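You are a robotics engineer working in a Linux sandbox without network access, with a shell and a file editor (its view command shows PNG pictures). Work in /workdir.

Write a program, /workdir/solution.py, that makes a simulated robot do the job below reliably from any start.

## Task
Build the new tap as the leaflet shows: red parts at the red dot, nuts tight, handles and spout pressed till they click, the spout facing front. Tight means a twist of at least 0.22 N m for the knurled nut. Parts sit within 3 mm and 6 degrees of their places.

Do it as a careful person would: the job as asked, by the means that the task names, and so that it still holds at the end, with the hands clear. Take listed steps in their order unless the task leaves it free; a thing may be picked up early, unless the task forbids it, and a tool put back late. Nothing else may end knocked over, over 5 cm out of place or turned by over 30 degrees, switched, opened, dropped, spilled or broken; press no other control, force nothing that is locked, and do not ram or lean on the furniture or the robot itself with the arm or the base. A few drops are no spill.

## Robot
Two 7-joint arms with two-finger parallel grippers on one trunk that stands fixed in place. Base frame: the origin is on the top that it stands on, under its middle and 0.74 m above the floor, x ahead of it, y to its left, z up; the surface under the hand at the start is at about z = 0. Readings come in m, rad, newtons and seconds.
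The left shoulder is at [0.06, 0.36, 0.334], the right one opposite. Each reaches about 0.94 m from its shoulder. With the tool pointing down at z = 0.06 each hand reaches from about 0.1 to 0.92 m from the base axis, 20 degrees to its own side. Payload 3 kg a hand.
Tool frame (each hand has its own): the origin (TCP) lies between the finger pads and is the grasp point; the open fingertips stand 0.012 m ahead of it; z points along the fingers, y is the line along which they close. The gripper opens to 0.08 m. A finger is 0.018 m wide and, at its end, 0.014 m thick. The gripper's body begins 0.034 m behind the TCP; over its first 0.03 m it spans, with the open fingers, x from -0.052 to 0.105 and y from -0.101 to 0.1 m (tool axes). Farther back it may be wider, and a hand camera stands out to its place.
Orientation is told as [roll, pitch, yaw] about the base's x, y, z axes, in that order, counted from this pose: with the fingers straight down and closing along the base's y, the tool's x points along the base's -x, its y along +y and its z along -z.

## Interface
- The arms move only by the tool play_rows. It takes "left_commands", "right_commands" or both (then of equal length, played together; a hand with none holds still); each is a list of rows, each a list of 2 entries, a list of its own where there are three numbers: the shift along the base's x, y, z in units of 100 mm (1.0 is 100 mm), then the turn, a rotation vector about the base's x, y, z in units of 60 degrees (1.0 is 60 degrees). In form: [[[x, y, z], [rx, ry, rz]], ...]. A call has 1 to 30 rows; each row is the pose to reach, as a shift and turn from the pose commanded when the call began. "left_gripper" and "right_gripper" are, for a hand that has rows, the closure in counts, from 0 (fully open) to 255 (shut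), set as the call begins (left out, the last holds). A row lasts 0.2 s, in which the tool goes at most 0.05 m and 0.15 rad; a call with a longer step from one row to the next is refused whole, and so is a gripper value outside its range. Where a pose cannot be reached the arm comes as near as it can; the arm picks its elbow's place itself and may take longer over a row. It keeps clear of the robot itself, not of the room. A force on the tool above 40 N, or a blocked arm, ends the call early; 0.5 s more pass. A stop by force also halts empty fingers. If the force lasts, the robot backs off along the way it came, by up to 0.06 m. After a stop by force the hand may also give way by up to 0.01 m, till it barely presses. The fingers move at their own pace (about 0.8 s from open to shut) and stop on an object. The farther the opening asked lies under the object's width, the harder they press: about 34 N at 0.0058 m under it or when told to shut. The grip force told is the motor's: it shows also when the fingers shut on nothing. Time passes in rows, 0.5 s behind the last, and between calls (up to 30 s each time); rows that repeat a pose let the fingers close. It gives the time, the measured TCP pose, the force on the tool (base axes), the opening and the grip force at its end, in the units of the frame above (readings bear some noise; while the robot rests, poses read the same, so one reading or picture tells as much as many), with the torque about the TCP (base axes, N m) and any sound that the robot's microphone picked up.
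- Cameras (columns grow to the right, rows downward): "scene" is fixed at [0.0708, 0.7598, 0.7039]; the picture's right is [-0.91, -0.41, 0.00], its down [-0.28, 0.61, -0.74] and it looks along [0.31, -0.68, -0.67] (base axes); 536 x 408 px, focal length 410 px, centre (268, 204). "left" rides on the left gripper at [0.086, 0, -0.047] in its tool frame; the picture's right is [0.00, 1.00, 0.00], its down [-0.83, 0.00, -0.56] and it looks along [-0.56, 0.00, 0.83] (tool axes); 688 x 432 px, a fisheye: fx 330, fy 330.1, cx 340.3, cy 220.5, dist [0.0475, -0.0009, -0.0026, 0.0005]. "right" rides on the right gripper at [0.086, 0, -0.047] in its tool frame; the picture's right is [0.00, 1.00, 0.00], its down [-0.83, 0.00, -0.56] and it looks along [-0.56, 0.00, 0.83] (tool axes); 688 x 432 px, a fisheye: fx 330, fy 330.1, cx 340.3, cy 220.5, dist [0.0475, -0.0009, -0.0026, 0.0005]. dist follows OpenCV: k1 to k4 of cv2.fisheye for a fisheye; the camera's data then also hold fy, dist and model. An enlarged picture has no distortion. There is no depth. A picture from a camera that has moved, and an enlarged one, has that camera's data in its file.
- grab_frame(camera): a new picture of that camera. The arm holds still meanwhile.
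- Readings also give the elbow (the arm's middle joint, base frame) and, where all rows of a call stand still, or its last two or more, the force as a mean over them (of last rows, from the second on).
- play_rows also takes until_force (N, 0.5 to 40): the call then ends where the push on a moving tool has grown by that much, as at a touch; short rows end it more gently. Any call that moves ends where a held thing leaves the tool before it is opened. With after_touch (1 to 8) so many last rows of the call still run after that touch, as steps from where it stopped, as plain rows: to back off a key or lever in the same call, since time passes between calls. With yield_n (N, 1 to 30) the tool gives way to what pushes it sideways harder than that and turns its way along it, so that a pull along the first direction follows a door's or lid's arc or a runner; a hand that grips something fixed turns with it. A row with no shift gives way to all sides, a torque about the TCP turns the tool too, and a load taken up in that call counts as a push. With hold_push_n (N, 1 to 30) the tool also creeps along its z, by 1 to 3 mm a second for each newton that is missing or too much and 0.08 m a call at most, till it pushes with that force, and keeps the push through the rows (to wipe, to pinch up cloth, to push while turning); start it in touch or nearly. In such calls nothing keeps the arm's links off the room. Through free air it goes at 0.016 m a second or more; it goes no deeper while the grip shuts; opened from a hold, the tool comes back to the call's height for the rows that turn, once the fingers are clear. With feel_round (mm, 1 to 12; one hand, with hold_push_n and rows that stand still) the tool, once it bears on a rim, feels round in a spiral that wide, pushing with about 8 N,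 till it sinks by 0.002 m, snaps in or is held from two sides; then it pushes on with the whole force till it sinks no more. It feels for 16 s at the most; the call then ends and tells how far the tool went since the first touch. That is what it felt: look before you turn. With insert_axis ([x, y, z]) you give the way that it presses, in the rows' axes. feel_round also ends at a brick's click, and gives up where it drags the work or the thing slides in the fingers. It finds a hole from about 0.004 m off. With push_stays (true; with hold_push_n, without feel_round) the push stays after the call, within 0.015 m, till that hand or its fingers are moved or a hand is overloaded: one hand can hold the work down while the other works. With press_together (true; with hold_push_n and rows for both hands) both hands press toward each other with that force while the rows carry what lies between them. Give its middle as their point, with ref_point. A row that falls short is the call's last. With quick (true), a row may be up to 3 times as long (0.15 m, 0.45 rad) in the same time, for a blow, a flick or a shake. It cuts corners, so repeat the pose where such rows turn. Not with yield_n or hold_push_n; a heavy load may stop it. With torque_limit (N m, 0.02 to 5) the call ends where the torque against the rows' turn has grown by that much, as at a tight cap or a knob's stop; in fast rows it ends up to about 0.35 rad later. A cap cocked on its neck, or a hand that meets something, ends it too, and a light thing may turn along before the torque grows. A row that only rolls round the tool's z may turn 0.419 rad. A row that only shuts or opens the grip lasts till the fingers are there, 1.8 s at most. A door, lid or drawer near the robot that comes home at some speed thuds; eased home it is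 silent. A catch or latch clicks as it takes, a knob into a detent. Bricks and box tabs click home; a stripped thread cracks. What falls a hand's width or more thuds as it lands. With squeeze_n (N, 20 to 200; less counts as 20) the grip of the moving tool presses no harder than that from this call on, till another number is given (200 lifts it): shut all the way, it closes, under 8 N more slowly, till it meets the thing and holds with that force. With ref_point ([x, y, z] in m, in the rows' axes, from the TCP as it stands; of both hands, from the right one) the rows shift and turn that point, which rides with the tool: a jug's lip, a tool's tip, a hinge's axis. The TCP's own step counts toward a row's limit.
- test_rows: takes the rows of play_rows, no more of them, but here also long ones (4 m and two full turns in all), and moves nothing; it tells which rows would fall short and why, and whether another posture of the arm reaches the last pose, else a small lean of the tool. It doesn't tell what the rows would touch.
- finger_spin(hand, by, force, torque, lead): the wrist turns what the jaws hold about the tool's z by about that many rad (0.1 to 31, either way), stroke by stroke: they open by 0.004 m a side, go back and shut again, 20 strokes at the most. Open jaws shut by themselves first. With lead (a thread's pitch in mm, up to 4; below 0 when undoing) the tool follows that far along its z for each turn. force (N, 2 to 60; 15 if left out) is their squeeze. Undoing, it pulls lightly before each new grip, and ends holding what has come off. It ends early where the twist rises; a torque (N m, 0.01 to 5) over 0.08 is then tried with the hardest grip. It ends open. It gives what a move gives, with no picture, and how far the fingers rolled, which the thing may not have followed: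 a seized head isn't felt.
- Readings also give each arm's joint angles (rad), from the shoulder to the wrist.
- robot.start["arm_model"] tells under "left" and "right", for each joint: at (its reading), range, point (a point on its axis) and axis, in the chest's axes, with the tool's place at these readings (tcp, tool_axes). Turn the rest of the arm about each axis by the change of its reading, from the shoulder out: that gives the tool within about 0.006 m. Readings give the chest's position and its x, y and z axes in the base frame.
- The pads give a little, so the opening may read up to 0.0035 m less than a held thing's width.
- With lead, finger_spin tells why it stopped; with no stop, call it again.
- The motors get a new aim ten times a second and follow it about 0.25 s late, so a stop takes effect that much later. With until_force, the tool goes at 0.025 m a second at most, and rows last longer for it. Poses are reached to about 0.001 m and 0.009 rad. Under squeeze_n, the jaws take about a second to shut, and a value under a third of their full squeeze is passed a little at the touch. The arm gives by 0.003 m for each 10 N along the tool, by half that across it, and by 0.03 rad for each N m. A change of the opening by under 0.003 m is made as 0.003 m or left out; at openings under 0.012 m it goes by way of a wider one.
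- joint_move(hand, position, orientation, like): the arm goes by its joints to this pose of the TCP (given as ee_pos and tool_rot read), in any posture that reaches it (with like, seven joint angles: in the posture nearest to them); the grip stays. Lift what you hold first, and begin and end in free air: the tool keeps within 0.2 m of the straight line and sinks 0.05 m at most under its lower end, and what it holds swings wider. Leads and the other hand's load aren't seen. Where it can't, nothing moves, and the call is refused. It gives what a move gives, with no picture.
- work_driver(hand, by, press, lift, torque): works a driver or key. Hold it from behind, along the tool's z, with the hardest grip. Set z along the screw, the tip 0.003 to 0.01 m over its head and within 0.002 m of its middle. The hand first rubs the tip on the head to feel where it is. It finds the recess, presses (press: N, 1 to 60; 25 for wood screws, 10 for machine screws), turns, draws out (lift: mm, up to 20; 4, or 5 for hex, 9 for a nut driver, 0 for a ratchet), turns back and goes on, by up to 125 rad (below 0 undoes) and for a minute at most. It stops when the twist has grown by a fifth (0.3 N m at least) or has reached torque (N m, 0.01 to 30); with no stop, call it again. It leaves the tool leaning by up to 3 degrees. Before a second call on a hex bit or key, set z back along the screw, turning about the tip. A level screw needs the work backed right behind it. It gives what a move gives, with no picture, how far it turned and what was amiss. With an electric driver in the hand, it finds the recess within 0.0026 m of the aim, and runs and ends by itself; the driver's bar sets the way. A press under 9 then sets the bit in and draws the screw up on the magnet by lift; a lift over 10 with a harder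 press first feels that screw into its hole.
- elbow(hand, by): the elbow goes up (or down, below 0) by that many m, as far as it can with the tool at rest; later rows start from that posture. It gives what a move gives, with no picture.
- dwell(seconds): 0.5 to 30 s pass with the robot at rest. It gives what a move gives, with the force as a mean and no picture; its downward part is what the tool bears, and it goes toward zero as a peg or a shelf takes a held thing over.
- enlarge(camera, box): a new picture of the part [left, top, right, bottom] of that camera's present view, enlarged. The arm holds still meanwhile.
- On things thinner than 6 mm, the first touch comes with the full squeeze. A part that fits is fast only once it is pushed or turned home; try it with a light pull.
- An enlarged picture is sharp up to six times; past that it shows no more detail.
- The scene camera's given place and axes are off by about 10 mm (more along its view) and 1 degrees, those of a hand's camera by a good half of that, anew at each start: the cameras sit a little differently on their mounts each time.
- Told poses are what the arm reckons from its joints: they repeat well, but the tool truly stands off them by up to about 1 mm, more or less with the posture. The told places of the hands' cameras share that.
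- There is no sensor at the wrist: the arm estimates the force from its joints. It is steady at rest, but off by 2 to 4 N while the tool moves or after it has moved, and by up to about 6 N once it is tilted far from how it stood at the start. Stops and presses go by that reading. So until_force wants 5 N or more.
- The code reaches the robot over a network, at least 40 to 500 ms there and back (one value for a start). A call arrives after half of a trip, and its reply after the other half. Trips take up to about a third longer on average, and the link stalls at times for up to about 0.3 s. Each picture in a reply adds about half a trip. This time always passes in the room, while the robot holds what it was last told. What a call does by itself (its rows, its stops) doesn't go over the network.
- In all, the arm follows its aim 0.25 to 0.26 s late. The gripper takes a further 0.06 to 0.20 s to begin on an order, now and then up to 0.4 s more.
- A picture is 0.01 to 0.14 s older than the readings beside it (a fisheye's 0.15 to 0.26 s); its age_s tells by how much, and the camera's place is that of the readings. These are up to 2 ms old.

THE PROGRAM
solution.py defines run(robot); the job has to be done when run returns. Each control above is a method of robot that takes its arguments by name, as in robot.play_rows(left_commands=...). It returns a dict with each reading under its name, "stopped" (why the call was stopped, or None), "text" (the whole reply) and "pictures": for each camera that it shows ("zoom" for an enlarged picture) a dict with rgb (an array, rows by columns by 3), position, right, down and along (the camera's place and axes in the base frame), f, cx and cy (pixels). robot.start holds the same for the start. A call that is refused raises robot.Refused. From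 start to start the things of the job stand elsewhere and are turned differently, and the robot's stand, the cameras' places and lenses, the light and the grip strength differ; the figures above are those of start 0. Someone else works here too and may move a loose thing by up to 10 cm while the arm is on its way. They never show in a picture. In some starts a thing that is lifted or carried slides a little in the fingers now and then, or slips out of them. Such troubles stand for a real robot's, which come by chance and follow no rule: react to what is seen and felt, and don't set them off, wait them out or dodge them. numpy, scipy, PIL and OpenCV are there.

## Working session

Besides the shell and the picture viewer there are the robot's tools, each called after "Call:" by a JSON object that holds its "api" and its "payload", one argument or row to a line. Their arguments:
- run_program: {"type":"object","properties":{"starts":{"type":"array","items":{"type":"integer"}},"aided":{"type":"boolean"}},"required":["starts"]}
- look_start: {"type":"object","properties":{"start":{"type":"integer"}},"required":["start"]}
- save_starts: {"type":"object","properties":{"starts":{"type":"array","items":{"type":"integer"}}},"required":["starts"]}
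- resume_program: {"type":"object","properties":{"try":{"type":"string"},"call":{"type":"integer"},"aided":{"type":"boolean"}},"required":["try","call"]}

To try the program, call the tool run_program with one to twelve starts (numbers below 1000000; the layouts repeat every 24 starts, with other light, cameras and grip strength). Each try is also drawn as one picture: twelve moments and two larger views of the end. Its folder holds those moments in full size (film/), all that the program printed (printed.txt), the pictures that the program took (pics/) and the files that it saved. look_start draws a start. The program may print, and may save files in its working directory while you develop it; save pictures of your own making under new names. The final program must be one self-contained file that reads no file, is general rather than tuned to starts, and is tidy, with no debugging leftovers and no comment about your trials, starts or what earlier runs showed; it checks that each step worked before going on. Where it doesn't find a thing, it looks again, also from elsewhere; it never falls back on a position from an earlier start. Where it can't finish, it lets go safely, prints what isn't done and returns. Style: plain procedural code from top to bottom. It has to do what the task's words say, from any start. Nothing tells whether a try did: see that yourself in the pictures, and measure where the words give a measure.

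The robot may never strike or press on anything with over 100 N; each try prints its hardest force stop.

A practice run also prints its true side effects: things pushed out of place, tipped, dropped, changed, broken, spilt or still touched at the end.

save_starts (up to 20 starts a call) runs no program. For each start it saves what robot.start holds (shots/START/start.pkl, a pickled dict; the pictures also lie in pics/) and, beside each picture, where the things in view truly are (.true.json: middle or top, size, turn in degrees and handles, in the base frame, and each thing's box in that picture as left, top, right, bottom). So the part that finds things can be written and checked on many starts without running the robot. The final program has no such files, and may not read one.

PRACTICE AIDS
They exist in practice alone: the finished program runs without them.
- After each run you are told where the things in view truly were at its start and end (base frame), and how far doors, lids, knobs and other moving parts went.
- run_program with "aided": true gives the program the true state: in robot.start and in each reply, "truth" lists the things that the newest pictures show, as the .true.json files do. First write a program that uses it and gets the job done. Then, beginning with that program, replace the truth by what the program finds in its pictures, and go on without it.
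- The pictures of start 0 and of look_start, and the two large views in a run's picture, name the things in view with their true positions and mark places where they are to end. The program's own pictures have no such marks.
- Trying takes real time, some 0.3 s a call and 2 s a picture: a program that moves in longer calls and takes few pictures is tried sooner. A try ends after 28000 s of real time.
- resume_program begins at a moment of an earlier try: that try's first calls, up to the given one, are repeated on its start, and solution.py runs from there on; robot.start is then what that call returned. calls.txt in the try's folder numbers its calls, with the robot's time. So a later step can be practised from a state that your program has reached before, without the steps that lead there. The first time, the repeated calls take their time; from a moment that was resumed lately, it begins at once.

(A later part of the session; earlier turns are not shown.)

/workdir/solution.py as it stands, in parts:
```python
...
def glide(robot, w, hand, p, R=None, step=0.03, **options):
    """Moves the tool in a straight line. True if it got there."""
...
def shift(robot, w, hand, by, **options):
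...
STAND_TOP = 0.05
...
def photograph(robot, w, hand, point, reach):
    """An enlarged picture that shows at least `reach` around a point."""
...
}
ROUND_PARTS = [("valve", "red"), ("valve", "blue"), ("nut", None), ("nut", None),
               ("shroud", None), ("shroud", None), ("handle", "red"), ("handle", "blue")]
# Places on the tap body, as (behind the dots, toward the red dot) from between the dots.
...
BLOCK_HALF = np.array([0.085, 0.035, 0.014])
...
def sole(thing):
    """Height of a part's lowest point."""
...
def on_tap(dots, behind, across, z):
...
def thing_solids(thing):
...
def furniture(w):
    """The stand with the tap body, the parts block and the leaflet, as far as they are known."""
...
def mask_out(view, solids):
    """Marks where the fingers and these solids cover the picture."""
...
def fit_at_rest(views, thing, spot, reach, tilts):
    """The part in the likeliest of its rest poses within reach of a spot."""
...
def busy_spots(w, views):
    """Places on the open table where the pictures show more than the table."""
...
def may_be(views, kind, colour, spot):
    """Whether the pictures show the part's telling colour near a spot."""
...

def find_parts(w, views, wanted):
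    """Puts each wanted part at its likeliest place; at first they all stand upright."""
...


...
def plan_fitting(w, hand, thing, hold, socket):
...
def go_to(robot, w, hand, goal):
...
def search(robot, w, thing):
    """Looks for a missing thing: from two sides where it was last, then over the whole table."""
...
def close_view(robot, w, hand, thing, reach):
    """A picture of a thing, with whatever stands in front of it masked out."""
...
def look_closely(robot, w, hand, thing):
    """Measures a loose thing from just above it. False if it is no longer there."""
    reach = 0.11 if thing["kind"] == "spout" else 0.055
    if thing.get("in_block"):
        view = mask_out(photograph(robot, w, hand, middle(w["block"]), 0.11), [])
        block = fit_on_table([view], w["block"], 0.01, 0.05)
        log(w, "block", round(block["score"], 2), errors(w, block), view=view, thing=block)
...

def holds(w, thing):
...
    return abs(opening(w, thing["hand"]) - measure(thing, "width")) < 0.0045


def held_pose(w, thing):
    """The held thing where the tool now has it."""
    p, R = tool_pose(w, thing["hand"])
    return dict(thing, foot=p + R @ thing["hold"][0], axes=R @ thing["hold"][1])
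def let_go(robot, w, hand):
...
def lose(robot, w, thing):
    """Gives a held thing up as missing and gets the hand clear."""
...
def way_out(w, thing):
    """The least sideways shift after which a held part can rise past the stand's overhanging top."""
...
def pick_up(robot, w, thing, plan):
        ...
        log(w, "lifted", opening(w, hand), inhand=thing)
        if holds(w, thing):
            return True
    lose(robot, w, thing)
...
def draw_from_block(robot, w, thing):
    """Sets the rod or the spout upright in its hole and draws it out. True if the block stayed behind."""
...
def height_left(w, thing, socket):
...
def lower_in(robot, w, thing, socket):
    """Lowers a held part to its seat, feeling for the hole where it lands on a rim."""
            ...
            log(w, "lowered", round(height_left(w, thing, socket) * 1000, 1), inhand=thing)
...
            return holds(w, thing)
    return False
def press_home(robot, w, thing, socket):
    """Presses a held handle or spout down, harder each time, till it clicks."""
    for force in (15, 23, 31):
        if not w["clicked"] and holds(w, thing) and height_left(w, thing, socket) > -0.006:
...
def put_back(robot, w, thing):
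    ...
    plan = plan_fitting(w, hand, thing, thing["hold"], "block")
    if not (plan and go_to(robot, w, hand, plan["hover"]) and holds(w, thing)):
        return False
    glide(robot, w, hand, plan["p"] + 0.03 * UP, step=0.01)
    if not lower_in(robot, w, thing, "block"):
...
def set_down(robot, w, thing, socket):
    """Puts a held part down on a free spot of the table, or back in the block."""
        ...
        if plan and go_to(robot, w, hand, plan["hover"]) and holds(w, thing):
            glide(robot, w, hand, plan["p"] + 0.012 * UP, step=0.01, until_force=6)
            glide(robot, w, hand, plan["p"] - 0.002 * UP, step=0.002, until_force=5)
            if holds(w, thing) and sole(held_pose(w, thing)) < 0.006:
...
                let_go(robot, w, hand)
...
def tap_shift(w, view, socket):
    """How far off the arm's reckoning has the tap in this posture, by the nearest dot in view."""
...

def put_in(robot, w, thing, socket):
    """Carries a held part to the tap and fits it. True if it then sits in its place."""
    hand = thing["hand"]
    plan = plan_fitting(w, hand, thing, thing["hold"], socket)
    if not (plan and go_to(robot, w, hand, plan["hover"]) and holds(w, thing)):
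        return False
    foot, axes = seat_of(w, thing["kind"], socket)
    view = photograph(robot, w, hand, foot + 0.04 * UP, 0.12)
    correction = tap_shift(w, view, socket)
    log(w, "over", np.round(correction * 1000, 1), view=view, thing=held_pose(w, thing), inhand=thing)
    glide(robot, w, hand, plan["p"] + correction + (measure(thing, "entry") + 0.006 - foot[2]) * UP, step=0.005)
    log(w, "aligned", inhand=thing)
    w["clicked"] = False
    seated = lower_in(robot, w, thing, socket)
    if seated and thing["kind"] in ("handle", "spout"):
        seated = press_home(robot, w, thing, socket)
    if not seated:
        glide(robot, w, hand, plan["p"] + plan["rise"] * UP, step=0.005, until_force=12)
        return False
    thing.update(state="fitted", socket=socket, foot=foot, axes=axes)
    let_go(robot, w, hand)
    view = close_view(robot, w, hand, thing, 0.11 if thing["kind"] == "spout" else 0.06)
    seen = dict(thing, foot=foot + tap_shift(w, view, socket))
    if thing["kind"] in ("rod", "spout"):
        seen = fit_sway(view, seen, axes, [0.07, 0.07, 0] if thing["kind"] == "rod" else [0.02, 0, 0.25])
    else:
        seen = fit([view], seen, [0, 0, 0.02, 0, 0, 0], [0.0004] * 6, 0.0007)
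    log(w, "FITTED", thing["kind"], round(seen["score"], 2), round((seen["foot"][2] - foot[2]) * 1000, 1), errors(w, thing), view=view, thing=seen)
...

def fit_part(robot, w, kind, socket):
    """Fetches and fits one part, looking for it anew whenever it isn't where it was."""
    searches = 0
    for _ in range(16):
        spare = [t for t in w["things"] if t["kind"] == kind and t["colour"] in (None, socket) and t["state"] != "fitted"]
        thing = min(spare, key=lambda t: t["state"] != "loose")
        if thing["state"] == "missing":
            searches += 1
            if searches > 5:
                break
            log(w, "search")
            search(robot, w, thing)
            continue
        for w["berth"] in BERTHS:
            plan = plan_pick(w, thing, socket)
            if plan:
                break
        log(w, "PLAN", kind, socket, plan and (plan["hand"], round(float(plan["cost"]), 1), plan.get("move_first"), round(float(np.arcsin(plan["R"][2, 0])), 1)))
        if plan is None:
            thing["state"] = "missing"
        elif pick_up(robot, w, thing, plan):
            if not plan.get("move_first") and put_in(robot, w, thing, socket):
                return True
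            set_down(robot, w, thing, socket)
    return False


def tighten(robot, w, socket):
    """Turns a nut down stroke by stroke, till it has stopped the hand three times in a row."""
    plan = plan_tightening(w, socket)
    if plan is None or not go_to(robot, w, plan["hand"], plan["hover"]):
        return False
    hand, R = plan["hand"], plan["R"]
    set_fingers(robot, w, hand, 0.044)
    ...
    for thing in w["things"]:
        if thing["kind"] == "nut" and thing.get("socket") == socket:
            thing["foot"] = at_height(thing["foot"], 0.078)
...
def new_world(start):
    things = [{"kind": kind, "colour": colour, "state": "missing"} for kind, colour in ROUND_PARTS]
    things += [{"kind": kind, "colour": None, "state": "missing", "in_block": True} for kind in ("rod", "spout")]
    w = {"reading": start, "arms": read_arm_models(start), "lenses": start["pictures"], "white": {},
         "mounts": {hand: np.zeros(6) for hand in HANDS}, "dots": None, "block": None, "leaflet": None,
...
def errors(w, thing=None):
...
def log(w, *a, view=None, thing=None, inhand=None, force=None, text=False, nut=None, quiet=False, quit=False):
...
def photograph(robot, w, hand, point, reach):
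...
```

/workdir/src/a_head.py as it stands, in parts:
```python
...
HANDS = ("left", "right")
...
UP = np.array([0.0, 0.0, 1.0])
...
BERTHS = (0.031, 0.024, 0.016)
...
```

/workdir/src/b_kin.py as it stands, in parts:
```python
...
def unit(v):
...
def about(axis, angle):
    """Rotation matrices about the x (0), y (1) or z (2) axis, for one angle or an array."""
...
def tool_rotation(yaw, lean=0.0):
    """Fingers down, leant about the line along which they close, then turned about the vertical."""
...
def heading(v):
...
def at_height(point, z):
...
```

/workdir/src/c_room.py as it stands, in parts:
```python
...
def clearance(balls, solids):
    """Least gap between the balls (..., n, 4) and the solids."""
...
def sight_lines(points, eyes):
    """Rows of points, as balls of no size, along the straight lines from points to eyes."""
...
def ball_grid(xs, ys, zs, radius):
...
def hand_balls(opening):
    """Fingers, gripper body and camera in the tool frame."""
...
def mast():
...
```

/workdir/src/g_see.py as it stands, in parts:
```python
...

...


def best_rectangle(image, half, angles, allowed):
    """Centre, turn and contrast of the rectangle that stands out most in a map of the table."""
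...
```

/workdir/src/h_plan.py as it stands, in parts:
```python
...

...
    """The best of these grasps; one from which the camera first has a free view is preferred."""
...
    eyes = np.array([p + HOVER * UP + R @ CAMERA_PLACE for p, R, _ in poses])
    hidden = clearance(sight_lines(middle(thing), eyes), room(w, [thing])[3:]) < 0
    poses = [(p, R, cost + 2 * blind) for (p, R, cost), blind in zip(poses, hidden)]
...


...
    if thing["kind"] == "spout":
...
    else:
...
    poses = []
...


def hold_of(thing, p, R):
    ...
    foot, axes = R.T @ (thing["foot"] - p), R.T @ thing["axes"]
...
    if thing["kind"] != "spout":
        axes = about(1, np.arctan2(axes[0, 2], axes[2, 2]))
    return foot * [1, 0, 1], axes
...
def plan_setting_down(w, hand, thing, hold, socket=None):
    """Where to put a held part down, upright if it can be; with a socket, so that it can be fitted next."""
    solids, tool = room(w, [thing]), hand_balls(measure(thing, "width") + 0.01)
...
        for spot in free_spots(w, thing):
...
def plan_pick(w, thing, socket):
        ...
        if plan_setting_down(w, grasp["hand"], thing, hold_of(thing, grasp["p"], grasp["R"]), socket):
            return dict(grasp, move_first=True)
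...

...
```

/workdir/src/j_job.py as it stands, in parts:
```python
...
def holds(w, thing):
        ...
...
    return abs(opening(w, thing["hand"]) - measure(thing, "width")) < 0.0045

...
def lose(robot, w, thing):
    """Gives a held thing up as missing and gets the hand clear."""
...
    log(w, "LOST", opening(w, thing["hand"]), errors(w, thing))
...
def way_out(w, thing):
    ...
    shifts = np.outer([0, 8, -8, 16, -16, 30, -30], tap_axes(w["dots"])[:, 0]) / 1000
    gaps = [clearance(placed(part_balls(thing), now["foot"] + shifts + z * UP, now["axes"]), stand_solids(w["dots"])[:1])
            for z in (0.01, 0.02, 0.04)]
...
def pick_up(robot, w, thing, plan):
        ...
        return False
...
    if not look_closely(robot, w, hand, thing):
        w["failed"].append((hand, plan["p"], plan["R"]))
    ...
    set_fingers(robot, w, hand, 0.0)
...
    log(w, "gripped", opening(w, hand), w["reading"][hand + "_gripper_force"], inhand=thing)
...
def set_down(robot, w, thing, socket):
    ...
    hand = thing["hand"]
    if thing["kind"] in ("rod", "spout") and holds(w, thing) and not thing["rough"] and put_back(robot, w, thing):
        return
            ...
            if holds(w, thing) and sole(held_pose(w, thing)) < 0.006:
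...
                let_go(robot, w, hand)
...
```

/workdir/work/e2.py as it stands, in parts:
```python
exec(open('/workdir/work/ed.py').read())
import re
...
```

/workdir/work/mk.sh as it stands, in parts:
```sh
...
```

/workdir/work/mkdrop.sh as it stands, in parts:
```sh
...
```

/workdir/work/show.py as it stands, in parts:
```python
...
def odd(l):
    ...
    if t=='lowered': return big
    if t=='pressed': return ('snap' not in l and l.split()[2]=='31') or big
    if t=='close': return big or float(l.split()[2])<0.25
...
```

```bash
cd /workdir && cat > /tmp/e3.py <<'EOF'
exec(open('/workdir/work/ed.py').read())
redef('h','plan_grasp','''
def plan_grasp(w, hand, thing, poses, width=None):
    """The best of these grasps; one from which the camera first has a free view is preferred."""
    solids = room(w, [] if width or thing["kind"] == "spout" else [thing])
    width = width or measure(thing, "width") + 0.016
    eyes = np.array([p + HOVER * UP + R @ CAMERA_PLACE for p, R, _ in poses])
    hidden = clearance(sight_lines(middle(thing), eyes), room(w, [thing])[3:]) < 0
    poses = [(p, R, cost + 2 * blind) for (p, R, cost), blind in zip(poses, hidden)]
    plan = plan_descent(w, hand, poses, solids, hand_balls(width), HOVER)
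    return plan and dict(plan, width=width)


def plan_rough_grasp(w, thing):
    """A grip, askew or end to end if need be, that only serves to bring a part out of a tight place."""
    if thing["kind"] == "spout":
        points, tangents = spout_line()[9::3], unit(np.gradient(spout_line(), axis=0))[9::3]
    else:
        points = np.outer([measure(thing, "waist"), profile(thing)[-1, 0] / 2, profile(thing)[-1, 0] / 5], UP)
        tangents = [UP] * 3
    poses = []
    for point, tangent in zip(thing["foot"] + points @ thing["axes"].T, tangents @ thing["axes"].T):
        for yaw in YAWS + heading(tangent):
            for roll, lean, _, _ in ball_grid([0, 0.2, -0.2, 0.45, -0.45], [0, 0.4, -0.4, 0.8], [0], 0):
                R = about(2, yaw) @ about(0, roll) @ tool_rotation(0.0, lean)
                askew = np.arcsin(min(abs(R[:, 1] @ tangent), 1))
                poses.append((point - 0.008 * R[:, 2], R, 2 * np.sin(2 * askew) + askew + 3 * abs(roll)))
    plans = [plan_grasp(w, hand, thing, poses, width) for hand in HANDS for width in (0.026, 0.036, 0.048, 0.062, 0.08)]
    plan = min(filter(None, plans), key=lambda plan: plan["cost"], default=None)
    return plan and dict(plan, move_first=True, rough=True)
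''')
sub('h','''            return dict(grasp, move_first=True)
    return direct''','''            return dict(grasp, move_first=True)
    return direct or plan_rough_grasp(w, thing)''')
sub('h','''    solids, tool = room(w, [thing]), hand_balls(measure(thing, "width") + 0.01)
    for tilt in np.radians(SHAPES[thing["kind"]]["rests"][:2]):''','''    solids, tool = room(w, [thing]), hand_balls(measure(thing, "width") + 0.01)
    as_it_was = [np.arccos(np.clip(thing["axes"][2, 2], -1, 1))]
    for tilt in as_it_was if thing.get("rough") else np.radians(SHAPES[thing["kind"]]["rests"][:2]):''')
sub('j','''    return abs(opening(w, thing["hand"]) - measure(thing, "width")) < 0.0045''',
'''    if thing.get("rough"):
        return opening(w, thing["hand"]) > 0.0015
    return abs(opening(w, thing["hand"]) - measure(thing, "width")) < 0.0045''')
sub('j','''    set_fingers(robot, w, hand, measure(thing, "width") + 0.016)
''','''    set_fingers(robot, w, hand, plan["width"])
''')
sub('j','''    thing.update(state="held", hand=hand, hold=hold_of(thing, *tool_pose(w, hand)))''',
'''    thing.update(state="held", hand=hand, rough=plan.get("rough"), in_socket=False)
    thing["hold"] = hold_of(thing, *tool_pose(w, hand))''')
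sub('h','''    if thing["kind"] != "spout":
        axes = about(1''','''    if thing.get("rough"):
        return foot, axes
    if thing["kind"] != "spout":
        axes = about(1''')
sub('j','''thing.update(held_pose(w, thing), state="missing")''','''thing.update(held_pose(w, thing), state="missing", rough=False)''')
sub('j','''state="loose", tumbled=is_lying(plan))''','''state="loose", tumbled=plan["axes"][2, 2] < 0.7, rough=False)''')
sub('j','''if thing["kind"] in ("rod", "spout") and holds(w, thing) and put_back''','''if thing["kind"] in ("rod", "spout") and holds(w, thing) and not thing["rough"] and put_back''')
sub('j','''now["axes"]), stand_solids(w["dots"]))''','''now["axes"]), stand_solids(w["dots"])[:1])''')
# in a socket, on the stand
sub('g','def best_rectangle(','''def fit_in_socket(w, views, thing):
    """The part as it may be in or over its socket: at its seat or higher, and askew."""
    foot, axes = seat_of(w, thing["kind"], thing["socket"])
    sway, turn = {"spout": (0.04, np.pi), "rod": (0.08, 0.0)}.get(thing["kind"], (0.28, 0.0))
    guesses = [fit(views, dict(thing, foot=foot + z * UP, axes=axes), [0, 0, 0, sway, sway, turn],
                   [sway / (1 if turn else 4)] * 5 + [0.05], 0.0012, pivot=foot + (z + 0.01) * UP)
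               for z in np.arange(0, 0.025, 0.003)]
    best = max(guesses, key=lambda guess: guess["score"] - 1.5 * guess["foot"][2])
    return fit(views, best, [0.001, 0.001, 0.002, sway / 8, sway / 8, turn and 0.025], [0.001] * 3 + [sway / 8] * 2 + [0.025],
               0.0006, pivot=best["foot"] + 0.01 * UP)


def best_rectangle(''')
EOF
python3 /tmp/e3.py; sh work/mk.sh
cat > work/t_sock.py <<'EOF'
exec(open('/workdir/work/dev.py').read())
NEXT={'valve':'nut','nut':'shroud','shroud':'handle','handle':'rod','rod':'spout'}
for name in sys.argv[1:]:
    views,w=loadrun(name); out=[]; t0=time.time()
    for v in views:
        if v['tag']=='FITTED':
            t=v['thing']; f,a=seat_of(w,t['kind'],t['socket'])
            g=fit_in_socket(w,[v],t)
            s='%s %.2f z%.0f t%.0f'%(t['kind'][:2],g['score'],(g['foot'][2]-f[2])*1000,np.degrees(np.arccos(min(g['axes'][2,2],1))))
            if t['kind'] in NEXT:
                k=NEXT[t['kind']]; sock=k if k in('rod','spout') else t['socket']
                n=fit_in_socket(w,[v],dict(kind=k,colour=sock if k=='handle' else None,socket=sock)); s+=' (%.2f)'%n['score']
            out.append(s)
    print(name,' | '.join(out),round(time.time()-t0))
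EOF
python3 work/t_sock.py 023_start3 023_start4 023_start11 023_start13 022_start2 022_start5
```

```text
1714 solution.py
023_start3 va 0.31 z-2 t0 (0.15) | va 0.31 z-1 t2 (0.18) | nu 0.42 z-2 t2 (0.05) | nu 0.41 z-1 t3 (0.08) | sh 0.44 z0 t3 (0.00) | sh 0.37 z0 t3 (0.00) | ha 0.60 z-2 t0 (0.06) | ha 0.58 z0 t3 (0.14) | ro 0.38 z-1 t4 (0.14) | sp 0.42 z5 t0 6
023_start4 va 0.32 z-1 t2 (0.23) | va 0.31 z-2 t2 (0.17) | nu 0.44 z0 t4 (0.03) | nu 0.45 z-1 t2 (0.05) | sh 0.40 z5 t3 (0.00) | sh 0.35 z1 t9 (0.00) | ha 0.50 z1 t3 (0.20) | ha 0.56 z0 t3 (0.19) | ro 0.29 z2 t2 (0.07) | sp 0.41 z2 t3 6
023_start11 va 0.41 z-1 t3 (0.23) | va 0.33 z0 t3 (0.22) | nu 0.30 z1 t14 (0.11) | nu 0.42 z-1 t4 (0.07) | sh 0.41 z-1 t9 (0.00) | sh 0.35 z0 t3 (0.00) | ha 0.58 z-1 t3 (0.08) | ha 0.56 z-1 t2 (0.11) | ro 0.40 z-1 t3 (0.14) | sp 0.43 z5 t0 5
023_start13 va 0.36 z1 t4 (0.26) | va 0.36 z2 t6 (0.22) | nu 0.39 z-1 t0 (0.06) | nu 0.46 z-2 t2 (0.10) | sh 0.37 z0 t2 (0.00) | sh 0.42 z2 t4 (0.00) | ha 0.54 z0 t3 (0.24) | ha 0.52 z-1 t3 (0.15) | ro 0.24 z-1 t3 (0.08) | sp 0.44 z2 t3 6
022_start2 va 0.40 z6 t9 (0.16) | va 0.33 z-2 t2 (0.28) | nu 0.44 z-2 t3 (0.07) | nu 0.51 z-1 t3 (0.05) | sh 0.41 z-2 t11 (0.00) | sh 0.41 z1 t2 (0.00) | ha 0.48 z-1 t4 (0.20) | ha 0.54 z0 t2 (0.21) | ro 0.30 z0 t3 (0.13) | sp 0.40 z6 t0 6
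022_start5 va 0.48 z-1 t3 (0.19) | va 0.33 z9 t10 (0.14) | nu 0.51 z-2 t2 (0.06) | nu 0.52 z-2 t3 (0.09) | sh 0.54 z-2 t4 (0.00) | sh 0.40 z-1 t9 (0.00) | ha 0.60 z1 t2 (0.15) | ha 0.56 z1 t3 (0.21) | ro 0.28 z0 t1 (0.09) | sp 0.40 z1 t0 6
```

```bash
cd /workdir && cat > work/t_lie.py <<'EOF'
import sys
a=sys.argv[1:]; sys.argv=sys.argv[:1]
exec(open('work/t_plan.py').read().split("if __name__")[0])
kind=a[0]; rng=np.random.default_rng(int(a[1])); res=[]
while len(res)<int(a[2]):
    s=int(rng.integers(24)); w=world(s)
    order=[(k,c) for k in('valve','nut','shroud','handle') for c in('red','blue')]+[('rod','rod'),('spout','spout')]
    sock=rng.choice(['red','blue']) if kind not in('rod','spout') else kind
    try:
        for k,c in order:
            t=[t for t in w['things'] if t['kind']==k and t['state']=='loose' and t['colour'] in(None,c)][0]
            if (k,c)==(kind,sock): break
            f,ax=seat_of(w,k,c); t.update(foot=f,axes=ax,state='fitted',socket=c)
    except IndexError: continue
    d=rng.uniform(0,6.28); spot=at_height(middle(t),0)+rng.uniform(0.02,0.09)*np.array([np.cos(d),np.sin(d),0])
    tilt=np.radians(rng.choice([r for r in SHAPES[kind]['rests'] if r]))
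    ps=resting(t,spot,tilt,[rng.uniform(0,6.28)]); p=ps[rng.integers(len(ps))]
    if clearance(placed(part_balls(p),p['foot'],p['axes']),room(w,[t])[1:]+mast()+[x for h in HANDS for x in pedestal(w['arms'][h])])<-0.002: continue
    t.update(foot=p['foot'],axes=p['axes'],in_block=False); t0=time.time()
    for w['berth'] in BERTHS:
        plan=plan_pick(w,t,sock)
        if plan: break
    loc=(spot-w['dots'].mean(0))@tap_axes(w['dots'])
    res.append(('NONE(%d %s loc%s)'%(s,np.round(spot[:2],2),np.round(loc[:2],2)) if plan is None else 'R' if plan.get('rough') else 'M' if plan.get('move_first') else 'D')+'%.0f'%(time.time()-t0))
print(kind,' '.join(res))
EOF
(timeout 560 python3 work/t_lie.py valve 1 24 > /tmp/a.txt & timeout 560 python3 work/t_lie.py valve 2 24 > /tmp/b.txt; wait); cat /tmp/a.txt /tmp/b.txt
```

```text
valve R7 D1 R7 D0 R6 D0 D1 D1 R8 D1 D1 D0 R7 D0 D2 D0 D1 D0 R6 R13 D2 R6 M2 R6
valve R16 D1 D1 M2 M2 R7 M3 M3 R22 D2 D0 D1 R6 D1 M1 D0 R14 R7 R6 D1 D0 D0 M2 M1
```

```bash
cd /workdir && python3 - <<'EOF'
exec(open('/workdir/work/dev.py').read())
ims=[]
for name in ['023_start3','023_start13','022_start5']:
    views,w=loadrun(name)
    v=[v for v in views if v['tag']=='FITTED' and v['thing']['kind']=='rod'][0]
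    g=fit_in_socket(w,[v],v['thing'])
    ims.append(np.vstack([crop(v,g,0.045,330,False),crop(v,g,0.045,330,True)]))
cv2.imwrite('/tmp/rodfit.png',np.hstack(ims))
EOF
```

```text
(no output)
```

View /tmp/rodfit.png

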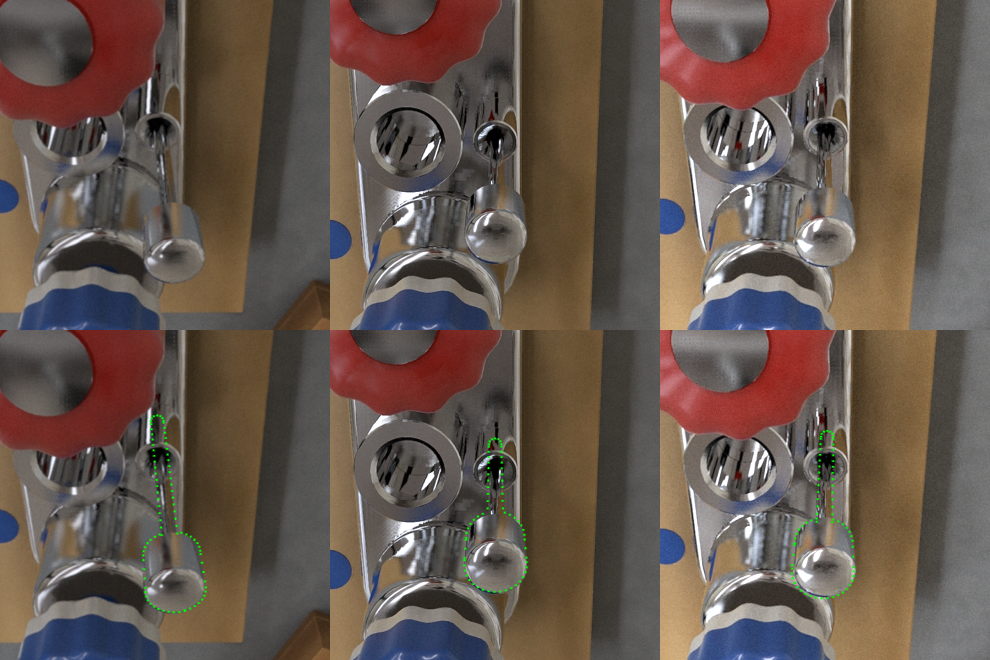

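```bash
cd /workdir && cat > /tmp/e4.py <<'EOF'
exec(open('/workdir/work/ed.py').read())
redef('g','find_parts','''
def guesses_at(views, spots, wanted, upright):
    """Each kind of wanted part in its likeliest rest pose near each spot."""
    return [fit_at_rest(views, {"kind": kind, "colour": colour, "in_socket": False}, spot,
                        {"rod": 0.036, "spout": 0.06}.get(kind, 0.022), [0] if upright else SHAPES[kind]["rests"])
            for spot in spots for kind, colour in {(t["kind"], t["colour"]) for t in wanted}
            if may_be(views, kind, colour, spot)]


def guesses_aloft(w, views, wanted):
    """Parts that were let slip, as they may have come to rest in their socket, on the stand or on the block."""
    slipped = [t for t in wanted if t.get("slipped")]
    views = [mask_out(view, []) for view in views]
    guesses = [dict(fit_in_socket(w, views, t), in_socket=True) for t in slipped]
    ledges = [(behind, across) for behind in (0.002, 0.083) for across in np.linspace(-0.09, 0.09, 5)]
    spots = [on_tap(w["dots"], *ledge, STAND_TOP) for ledge in ledges + [(0.042, 0.098), (0.042, -0.098)]]
    spots += [w["block"]["foot"] + w["block"]["axes"] @ [x, 0, 2 * BLOCK_HALF[2]] for x in (-0.06, -0.02, 0.02, 0.06)]
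    tap = stand_solids(w["dots"])[2:] + [s for t in w["things"] if t["state"] == "fitted" for s in thing_solids(t)]
    return guesses + guesses_at([mask_out(view, tap) for view in views], spots,
                                [t for t in slipped if t["kind"] != "spout"], False)


def find_parts(w, views, wanted):
    """Puts each wanted part at its likeliest place; at first they all stand upright on the table."""
    known = [t for t in w["things"] if t["state"] in ("loose", "fitted")]
    solids = furniture(w) + mast() + [s for hand in HANDS for s in pedestal(w["arms"][hand])]
    solids += [s for t in known for s in thing_solids(t)]
    views = [mask_out(view, solids) for view in views]
    guesses = guesses_at(views, busy_spots(w, views), wanted, not w["surveyed"])
    if w["surveyed"] and w["block"] is not None:
        guesses += guesses_aloft(w, views, wanted)
    for guess in sorted(guesses, key=lambda g: -g["score"] + 0.05 * (g["kind"] == "shroud")):
        thing = next((t for t in wanted if (t["kind"], t["colour"]) == (guess["kind"], guess["colour"])
                      and t["state"] == "missing" and t.get("socket") == guess.get("socket", t.get("socket"))), None)
        least = 0.12 + 0.08 * (guess["kind"] == "shroud") + 0.08 * (is_lying(guess) or sole(guess) > 0.01)
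        refuted = sum(kind == guess["kind"] and np.linalg.norm(middle(guess) - place) < 0.015
                      for kind, place in w["refuted"]) > 1
        has_room = guess["in_socket"] or clearance(np.append(middle(guess), 0)[None], solids) > 0.002
        log(w, "guess", guess["kind"], round(guess["score"], 2), errors(w, guess), "socket" * guess["in_socket"], round(sole(guess), 3), has_room, quiet=not w["surveyed"] or guess["score"] < 0.15)
        if thing and guess["score"] > least and has_room and not refuted:
            thing.update(guess, state="loose", tumbled=w["surveyed"])
            solids += thing_solids(thing)
''')
sub('j','''    reach = 0.11 if thing["kind"] == "spout" else 0.055
''','''    reach = 0.11 if thing["kind"] == "spout" else 0.055
    if thing.get("in_socket"):
        return True
''')
redef('j','holds','''
def holds(w, thing):
    return opening(w, thing["hand"]) > 0.0015


def holds_well(w, thing):
    """Whether the fingers are as far apart as the part is wide where it was to be gripped."""
    return not thing["rough"] and abs(opening(w, thing["hand"]) - measure(thing, "width")) < 0.0045
''')
sub('j','''state="missing", rough=False)''','''state="missing", rough=False, slipped=True)''')
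redef('j','pick_up','''
def doubt(w, thing, plan):
    """Notes that a thing wasn't where a grasp was aimed."""
    w["failed"].append((plan["hand"], plan["p"], plan["R"]))
    w["refuted"].append((thing["kind"], middle(thing)))
    thing["state"] = "missing"


def pick_up(robot, w, thing, plan):
    """Takes a loose thing and lifts it. If that works, its state is then "held"."""
    hand, planned = plan["hand"], dict(thing)
    if not go_to(robot, w, hand, plan["hover"]):
        w["failed"].append((hand, plan["p"], plan["R"]))
        return
    set_fingers(robot, w, hand, plan["width"])
    if not look_closely(robot, w, hand, thing):
        doubt(w, thing, plan)
        return
    turn = thing["axes"] @ planned["axes"].T
    p = thing["foot"] + turn @ (plan["p"] - planned["foot"])
    R = about(2, heading(turn[:, 0])) @ plan["R"]
    if np.linalg.norm(p - plan["p"]) > 0.007 or np.abs(turn - np.eye(3)).max() > 0.25:
        log(w, "replan")
        return
    if not (glide(robot, w, hand, p + 0.045 * UP, R) and glide(robot, w, hand, p, step=0.005, until_force=7)):
        log(w, "descent failed", np.round((tool_pose(w, hand)[0] - p) * 1000), text=True)
        w["failed"].append((hand, plan["p"], plan["R"]))
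        thing["in_socket"] and doubt(w, thing, plan)
        glide(robot, w, hand, p + HOVER * UP, R)
        return
    set_fingers(robot, w, hand, 0.0)
    thing.update(hand=hand, rough=plan.get("rough", False))
    if not (holds_well(w, thing) or (holds(w, thing) and thing["rough"])):
        log(w, "missed", opening(w, hand), errors(w, thing))
        doubt(w, thing, plan)
        set_fingers(robot, w, hand, plan["width"])
        shift(robot, w, hand, HOVER * UP)
        return
    thing.update(state="held", in_socket=False, hold=hold_of(thing, *tool_pose(w, hand)))
    log(w, "gripped", opening(w, hand), w["reading"][hand + "_gripper_force"], inhand=thing)
    if thing.get("in_block") and not draw_from_block(robot, w, thing):
        lose(robot, w, thing)
        return
    aside = way_out(w, thing)
    if aside.any():
        shift(robot, w, hand, aside + 0.003 * UP, step=0.005)
    shift(robot, w, hand, HOVER * UP)
    log(w, "lifted", opening(w, hand), inhand=thing)
''')
sub('j','''        thing["in_socket"] and doubt(w, thing, plan)
''','''        if thing["in_socket"]:
            doubt(w, thing, plan)
''')
sub('j','if thing.get("in_socket"):','if thing["in_socket"]:')
sub('j','''        if holds(w, thing):
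            shift(robot, w, hand, -(height_left''','''        if holds_well(w, thing):
            shift(robot, w, hand, -(height_left''')
sub('j','''        if not holds(w, thing) or height_left(w, thing, socket) < 0.006:
            return holds(w, thing)''','''        if not holds_well(w, thing) or height_left(w, thing, socket) < 0.006:
            return holds_well(w, thing)''')
sub('j','for force in (15, 23, 31):','for force in (15, 22, 29, 36):')
sub('j','''    if not (plan and go_to(robot, w, hand, plan["hover"]) and holds(w, thing)):
        return False
    glide(robot, w, hand, plan["p"] + 0.03''','''    if not (plan and go_to(robot, w, hand, plan["hover"]) and holds_well(w, thing)):
        return False
    glide(robot, w, hand, plan["p"] + 0.03''')
sub('j','holds(w, thing) and not thing["rough"] and put_back','holds_well(w, thing) and put_back')
sub('j','''            glide(robot, w, hand, plan["p"] + 0.012 * UP, step=0.01, until_force=6)
            glide(robot, w, hand, plan["p"] - 0.002 * UP, step=0.002, until_force=5)
            if holds(w, thing) and sole(held_pose(w, thing)) < 0.006:
                thing.update(foot=plan["foot"], axes=plan["axes"], state="loose", tumbled=plan["axes"][2, 2] < 0.7, rough=False)''',
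'''            glide(robot, w, hand, plan["p"] + 0.012 * UP, step=0.01, until_force=6)
            glide(robot, w, hand, plan["p"] - 0.002 * UP, step=0.002, until_force=5)
            if holds(w, thing) and sole(held_pose(w, thing)) < 0.025:
                thing.update(foot=plan["foot"], axes=plan["axes"], state="loose", tumbled=True, rough=False)''')
redef('j','put_in','''
def put_in(robot, w, thing, socket):
    """Carries a held part to the tap and fits it. If it is then seen in its place, its state is "fitted"."""
    hand = thing["hand"]
    plan = holds_well(w, thing) and plan_fitting(w, hand, thing, thing["hold"], socket)
    if not (plan and go_to(robot, w, hand, plan["hover"]) and holds_well(w, thing)):
        return
    foot, axes = seat_of(w, thing["kind"], socket)
    view = photograph(robot, w, hand, foot + 0.04 * UP, 0.12)
    correction = tap_shift(w, view, socket)
    log(w, "over", np.round(correction * 1000, 1), view=view, thing=held_pose(w, thing), inhand=thing)
    glide(robot, w, hand, plan["p"] + correction + (measure(thing, "entry") + 0.006 - foot[2]) * UP, step=0.005)
    log(w, "aligned", inhand=thing)
    w["clicked"] = False
    if lower_in(robot, w, thing, socket) and (thing["kind"] not in CLICKING or press_home(robot, w, thing, socket)):
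        thing.update(state="fitted", foot=foot, axes=axes)
        let_go(robot, w, hand)
        view = close_view(robot, w, hand, thing, 0.11 if thing["kind"] == "spout" else 0.06)
        seen = fit_in_socket(w, [view], thing)
        log(w, "FITTED", thing["kind"], round(seen["score"], 2), 0, errors(w, thing), view=view, thing=seen)
        if seen["score"] < 0.17:
            thing.update(state="missing", slipped=True)
    elif holds_well(w, thing):
        glide(robot, w, hand, plan["p"] + plan["rise"] * UP, step=0.005, until_force=12)
    else:
        lose(robot, w, thing)
''')
redef('j','fit_part','''
def fit_part(robot, w, kind, socket):
    """Fetches and fits one part, looking for it anew whenever it isn't where it was. True once it is on."""
    searches = 0
    for _ in range(30):
        spare = [t for t in w["things"] if t["kind"] == kind and t["colour"] in (None, socket) and t["state"] != "fitted"]
        thing = min(spare, key=lambda t: ((t["state"] == "missing") == (searches > 1), not t["in_socket"]))
        thing["socket"] = socket
        if thing["state"] == "missing":
            searches += 1
            if searches > 8:
                break
            log(w, "search")
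            search(robot, w, thing)
            continue
        for w["berth"] in BERTHS:
            plan = plan_pick(w, thing, socket)
            if plan:
                break
        log(w, "PLAN", kind, socket, plan and (plan["hand"], round(float(plan["cost"]), 1), plan.get("move_first"), plan.get("rough"), round(float(np.arcsin(plan["R"][2, 0])), 1)))
        if plan is None:
            w["refuted"].append((kind, middle(thing)))
            thing["state"] = "missing"
            continue
        pick_up(robot, w, thing, plan)
        if thing["state"] == "held" and not plan.get("move_first"):
            put_in(robot, w, thing, socket)
        if thing["state"] == "held":
            set_down(robot, w, thing, socket)
        if thing["state"] == "fitted":
            return True
    return False
''')
sub('j','''if thing["kind"] == "nut" and thing.get("socket") == socket:''','''if (thing["kind"], thing["state"], thing["socket"]) == ("nut", "fitted", socket):''')
sub('j','''    things = [{"kind": kind, "colour": colour, "state": "missing"} for kind, colour in ROUND_PARTS]
    things += [{"kind": kind, "colour": None, "state": "missing", "in_block": True} for kind in ("rod", "spout")]
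''','''    things = [{"kind": kind, "colour": colour, "state": "missing", "socket": None, "in_block": kind in ("rod", "spout"),
               "in_socket": False, "tumbled": False, "slipped": False, "rough": False} for kind, colour in PARTS]
''')
sub('f','''ROUND_PARTS = [("valve", "red"), ("valve", "blue"), ("nut", None), ("nut", None),
               ("shroud", None), ("shroud", None), ("handle", "red"), ("handle", "blue")]''',
'''PARTS = [("valve", "red"), ("valve", "blue"), ("nut", None), ("nut", None), ("shroud", None), ("shroud", None),
         ("handle", "red"), ("handle", "blue"), ("rod", None), ("spout", None)]
CLICKING = ("handle", "spout")''')
sub('g','''t["state"] == "missing" and t.get("socket") == guess.get("socket", t.get("socket"))''','''t["state"] == "missing" and t["socket"] == guess.get("socket", t["socket"])''')
sub('g','t.get("slipped")','t["slipped"]')
sub('/workdir/work/show.py',"l.split()[2]=='31'","l.split()[2]=='36'")
EOF
python3 /tmp/e4.py; grep -n "ROUND_PARTS" src/*; sh work/mkdrop.sh '{k:["lift"] for k in SHAPES}' 0.3; python3 -m pyflakes solution.py
```

```text
python3.13: No module named pyflakes
```

Call:
{"api": "run_program", "payload": {
  "starts": [7,9],
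  "aided": true
}}

```text
start 7: the program ran to its end; ended at 1777 s after 700 calls; force stops 0; side effects: none; picture: runs/025_start7/film.png
truly, at the start (base frame, m): red valve middle [0.405, 0.234, 0.03], turned -79.0 degrees; chrome shroud middle [0.434, -0.07, 0.018], turned -60.0 degrees; blue valve middle [0.18, 0.086, 0.03], turned 92.0 degrees; lift rod middle [0.397, -0.191, 0.046], turned -104.0 degrees; knurled nut middle [0.334, 0.233, 0.008], turned 39.0 degrees; red tap handle middle [0.212, -0.226, 0.016], turned -131.0 degrees; knurled nut middle [0.294, 0.386, 0.008], turned -116.0 degrees; blue tap handle middle [0.216, 0.003, 0.016], turned 48.0 degrees; curved spout middle [0.365, -0.316, 0.083], turned -14.0 degrees; leaflet middle [0.628, 0.061, 0.133], turned -98.0 degrees; parts block middle [0.384, -0.238, 0.014], turned -104.0 degrees
truly, at the end (base frame, m): 
The tap is built.

start 9: the program ran to its end; ended at 3422 s after 1119 calls; force stops 0; side effects: none; picture: runs/025_start9/film.png
truly, at the start (base frame, m): red valve middle [0.399, 0.174, 0.03], turned -1.0 degrees; chrome shroud middle [0.092, 0.125, 0.018], turned -54.0 degrees; blue valve middle [0.399, 0.018, 0.03], turned -150.0 degrees; chrome shroud middle [0.377, 0.38, 0.018], turned 110.0 degrees; lift rod middle [0.439, -0.157, 0.046], turned -96.0 degrees; knurled nut middle [0.412, 0.09, 0.008], turned -96.0 degrees; red tap handle middle [0.268, -0.292, 0.016], turned 42.0 degrees; knurled nut middle [0.286, 0.303, 0.008], turned -117.0 degrees; blue tap handle middle [0.188, -0.206, 0.016], turned -109.0 degrees; curved spout middle [0.423, -0.285, 0.083], turned -6.0 degrees; leaflet middle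 [0.594, 0.019, 0.133], turned -86.0 degrees; parts block middle [0.432, -0.205, 0.014], turned -96.0 degrees
truly, at the end (base frame, m): 
The tap is built.
```

```bash
cd /workdir && python3 work/show.py 025 60 130
```

```text
== 025_start7
[valve red] 102 DROP lift [0.404 0.234 0.124]
[valve red] 112 FOUND 0.39 err[ 0.5 -0.5 -0.4] tilt80/79.0 ([0.358, 0.167, 0.014], -50.0, 80)
[valve red] 112 PLAN valve red ('right', 1.3, True, True, 0.0)
[valve blue] 198 DROP lift [0.179 0.086 0.124]
[valve blue] 199 !! right [0.179 0.086 0.124] heard: thud
[valve blue] 208 FOUND 0.44 err[-0.7 -0.7 -0.1] tilt103/101.0 ([0.119, 0.031, 0.011], 143.0, 103)
[valve blue] 208 PLAN valve blue ('right', 0.0, True, True, 0.0)
[valve blue] 237 gripped 0.0169 30.1 hand:err[-2.2 -1.9 -0.1] tilt103/101.0
[valve blue] 239 lifted 0.0169 hand:err[-2.9 -2.2 -0.9] tilt103/101.0
[valve blue] 250 set down err[ 3. -1. 2.9] tilt80/101.0
[valve blue] 250 PLAN valve blue ('right', 0.0, True, None, 0.0)
[valve blue] 255 replan
[nut red] 294 DROP lift [0.331 0.234 0.102]
[nut red] 304 FOUND 0.59 notruth None
[nut red] 304 PLAN nut red ('right', 0.9, True, None, -0.5)
[nut red] 330 close 0.43 notruth #24
[nut red] 354 set down err[ 17. -13. 0.] tilt90/90.0
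[nut red] 363 close 0.16 err[ 5.3 -3.1 0. ] tilt90/90.0 #25
[nut red] 370 FOUND 0.5 err[-0.3 0.3 0. ] tilt90/90.0 ([0.478, 0.197, 0.018], 149.0, 90)
[nut red] 370 PLAN nut red ('right', 0.3, True, None, 0.2)
[nut blue] 456 DROP lift [0.293 0.386 0.106]
[nut blue] 471 FOUND 0.57 notruth None
[nut blue] 487 close 0.48 notruth #35
[nut blue] 487 replan
[nut blue] 487 PLAN nut blue ('right', 0.9, True, None, -0.5)
[nut blue] 505 close 0.46 notruth #36
[nut blue] 527 set down err[ -3. -21. 0.] tilt90/90.0
[nut blue] 540 close 0.22 err[-1.2 -7.9 0. ] tilt90/90.0 #37
[nut blue] 540 replan
[nut blue] 551 replan
[shroud red] 599 DROP lift [ 0.435 -0.071 0.115]
[shroud red] 609 FOUND 0.37 err[-1.2 0.3 -0.4] tilt90/90.0 ([0.414, -0.01, 0.023], 45.0, 90)
[shroud red] 609 PLAN shroud red ('left', 0.0, True, None, 0.0)
[shroud red] 651 lifted 0.0432 hand:err[-1.6 0.9 -2.1] tilt90/90.3
[shroud red] 684 gripped 0.0436 30.5 hand:err[ 2.5 -0.8 -1.4] tilt90/90.0
[shroud red] 685 lifted 0.0436 hand:err[ 2.1 -1.1 -1.8] tilt90/90.0
[shroud red] 690 over [-0.1 0.5 0. ] hand:err[-0.4 -2.5 -1.4] #47
[shroud red] 692 aligned hand:err[-0.2 -1.9 -2.2]
[shroud red] 696 lowered 32.3 hand:err[ 0.2 -2.2 -2.3] tilt1/0.4
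[shroud red] 717 lowered 4.3 hand:err[ 0.4 -1.5 -2.3]
[shroud red] 719 FITTED shroud 0.53 0 err[0.4 2.5 2. ] #48
[shroud blue] 727 close 0.52 err[217.8 -19.3 66. ] #49
[shroud blue] 736 DROP lift [0.096 0.112 0.115]
[shroud blue] 749 FOUND 0.42 err[-0.7 2.4 0. ] ([0.09, 0.165, 0.018], 7.0, 0)
[handle red] 819 close 0.0 err[-28.1 74.5 0.5] #55
[handle red] 829 FOUND 0.59 err[-0.7 2. 0.5] ([0.169, -0.167, 0.016], -129.0, 0)
[handle red] 849 DROP lift [ 0.169 -0.168 0.108]
[handle red] 850 !! left [ 0.169 -0.168 0.108] heard: thud
[handle red] 861 FOUND 0.51 err[-0. 2. 0.5] ([0.029, -0.145, 0.016], -130.0, 0)
[handle red] 866 REFUSED left [ 1.52 0.28 -0.13 2.35 0.23 0.87 0.64] [1.49 0.34 0.11 2.29 0.22 0.64 0.8 ] it found no way there; nothing moved
[handle red] 866 REFUSED left [ 1.52 0.28 -0.13 2.35 0.23 0.87 0.64] [1.49 0.34 0.11 2.29 0.22 0.64 0.8 ] it found no way there; nothing moved
[handle red] 866 REFUSED left [ 1.52 0.28 -0.13 2.35 0.23 0.87 0.64] [1.49 0.34 0.11 2.29 0.22 0.64 0.8 ] it found no way there; nothing moved
[handle red] 866 REFUSED left [ 1.52 0.28 -0.13 2.35 0.23 0.87 0.64] [1.49 0.34 0.11 2.29 0.22 0.64 0.8 ] it found no way there; nothing moved
[handle red] 866 NOWAY left [ 1.52 0.28 -0.13 2.35 0.23 0.87 0.64] [ 1.09 0.51 0.64 2.11 -0.66 1.05 -0.27]
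[handle red] 866 NOWAY left [ 1.52 0.28 -0.13 2.35 0.23 0.87 0.64] [ 1.09 0.51 0.64 2.11 -0.66 1.05 -0.27]
[handle red] 866 NOWAY left [ 1.52 0.28 -0.13 2.35 0.23 0.87 0.64] [ 1.09 0.51 0.64 2.11 -0.66 1.05 -0.27]
[handle red] 866 NOWAY left [ 1.52 0.28 -0.13 2.35 0.23 0.87 0.64] [ 1.09 0.51 0.64 2.11 -0.66 1.05 -0.27]
[handle red] 884 REFUSED left [ 1.01 0.34 0.44 2.32 -0.23 0.5 -2.38] [ 1.3 0.36 0.28 2.28 0.11 0.64 -2.27] it found no way there; nothing moved
[handle red] 884 REFUSED left [ 1.01 0.34 0.44 2.32 -0.23 0.5 -2.38] [ 1.3 0.36 0.28 2.28 0.11 0.64 -2.27] it found no way there; nothing moved
[handle red] 884 REFUSED left [ 1.01 0.34 0.44 2.32 -0.23 0.5 -2.38] [ 1.3 0.36 0.28 2.28 0.11 0.64 -2.27] it found no way there; nothing moved
== 025_start9
[valve red] 99 DROP lift [0.399 0.174 0.124]
[valve red] 108 FOUND 0.31 err[ 0.5 0.4 -0.4] tilt80/79.0 ([0.433, 0.159, 0.014], 44.0, 80)
[valve blue] 160 DROP lift [0.4 0.017 0.124]
[valve blue] 161 !! right [0.4 0.017 0.124] heard: thud
[valve blue] 169 FOUND 0.36 err[-1.5 -0.7 -0.4] tilt80/79.0 ([0.44, -0.038, 0.014], 26.0, 80)
[valve blue] 169 PLAN valve blue ('right', 2.4, True, True, 0.0)
[valve blue] 195 gripped 0.013 28.6 hand:err[-5.2 7. -1.4] tilt82/79.0
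[valve blue] 196 lifted 0.013 hand:err[-5.5 6.5 -0.7] tilt82/79.0
[valve blue] 208 set down err[-7. -6. -1.4] tilt81/79.0
[valve blue] 220 replan
[valve blue] 234 lifted 0.0127 hand:err[-1. -2.4 -1.1] tilt81/79.0
[nut red] 272 DROP lift [0.412 0.091 0.102]
[nut red] 273 !! left [0.412 0.091 0.101] heard: thud
[nut red] 281 FOUND 0.57 err[-1. 1. 0.5] tilt180/0.0 ([0.414, 0.098, 0.008], -22.0, 180)
[nut red] 305 replan
[nut red] 305 PLAN nut red ('left', 0.0, True, True, 0.0)
[nut red] 338 set down notruth
[nut red] 338 PLAN nut red ('left', 0.0, True, True, 0.0)
[nut red] 354 close 0.44 notruth #25
[nut red] 354 replan
[nut red] 354 PLAN nut red ('left', 0.0, True, True, 0.0)
[nut red] 374 close 0.44 notruth #26
[nut red] 391 PLAN nut red ('left', 0.0, True, True, 0.0)
[nut red] 426 PLAN nut red ('left', 0.0, True, True, 0.0)
[nut red] 462 set down notruth
[nut red] 462 PLAN nut red ('left', 0.0, True, True, 0.0)
[nut red] 480 close 0.44 notruth #29
[nut red] 480 replan
[nut red] 480 PLAN nut red ('left', 0.0, True, True, 0.0)
[nut red] 500 close 0.44 notruth #30
[nut red] 519 PLAN nut red ('left', 0.0, True, True, 0.0)
[nut red] 538 replan
[nut red] 538 PLAN nut red ('left', 0.0, True, True, 0.0)
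[nut red] 574 set down err[-3. -2. 0.5] tilt180/180.0
[nut red] 574 PLAN nut red ('left', 0.0, True, True, 0.0)
[nut red] 592 replan
[nut red] 592 PLAN nut red ('left', 0.0, True, True, 0.0)
[nut red] 630 PLAN nut red ('left', 0.0, True, True, 0.0)
[nut red] 648 close 0.44 err[-0.4 -2.5 0.5] tilt180/180.0 #35
[nut red] 648 replan
[nut red] 648 PLAN nut red ('left', 0.0, True, True, 0.0)
[nut red] 686 PLAN nut red ('left', 0.0, True, True, 0.0)
[nut red] 703 replan
[nut red] 703 PLAN nut red ('left', 0.0, True, True, 0.0)
[nut red] 739 PLAN nut red ('left', 0.0, True, True, 0.0)
[nut red] 773 set down notruth
[nut red] 773 PLAN nut red ('left', 0.0, True, True, 0.0)
[nut red] 787 close 0.43 notruth #40
[nut red] 804 set down notruth
[nut red] 804 PLAN nut red ('left', 0.0, True, True, 0.0)
[nut red] 821 close 0.44 notruth #41
[nut red] 840 set down notruth
[nut red] 840 PLAN nut red ('left', 0.0, True, True, 0.0)
[nut red] 856 close 0.45 notruth #42
[nut red] 856 replan
[nut red] 856 PLAN nut red ('left', 0.0, True, True, 0.0)
[nut red] 874 close 0.44 notruth #43
[nut red] 892 PLAN nut red ('left', 0.0, True, True, 0.0)
[nut red] 910 replan
[nut red] 910 PLAN nut red ('left', 0.0, True, True, 0.0)
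```

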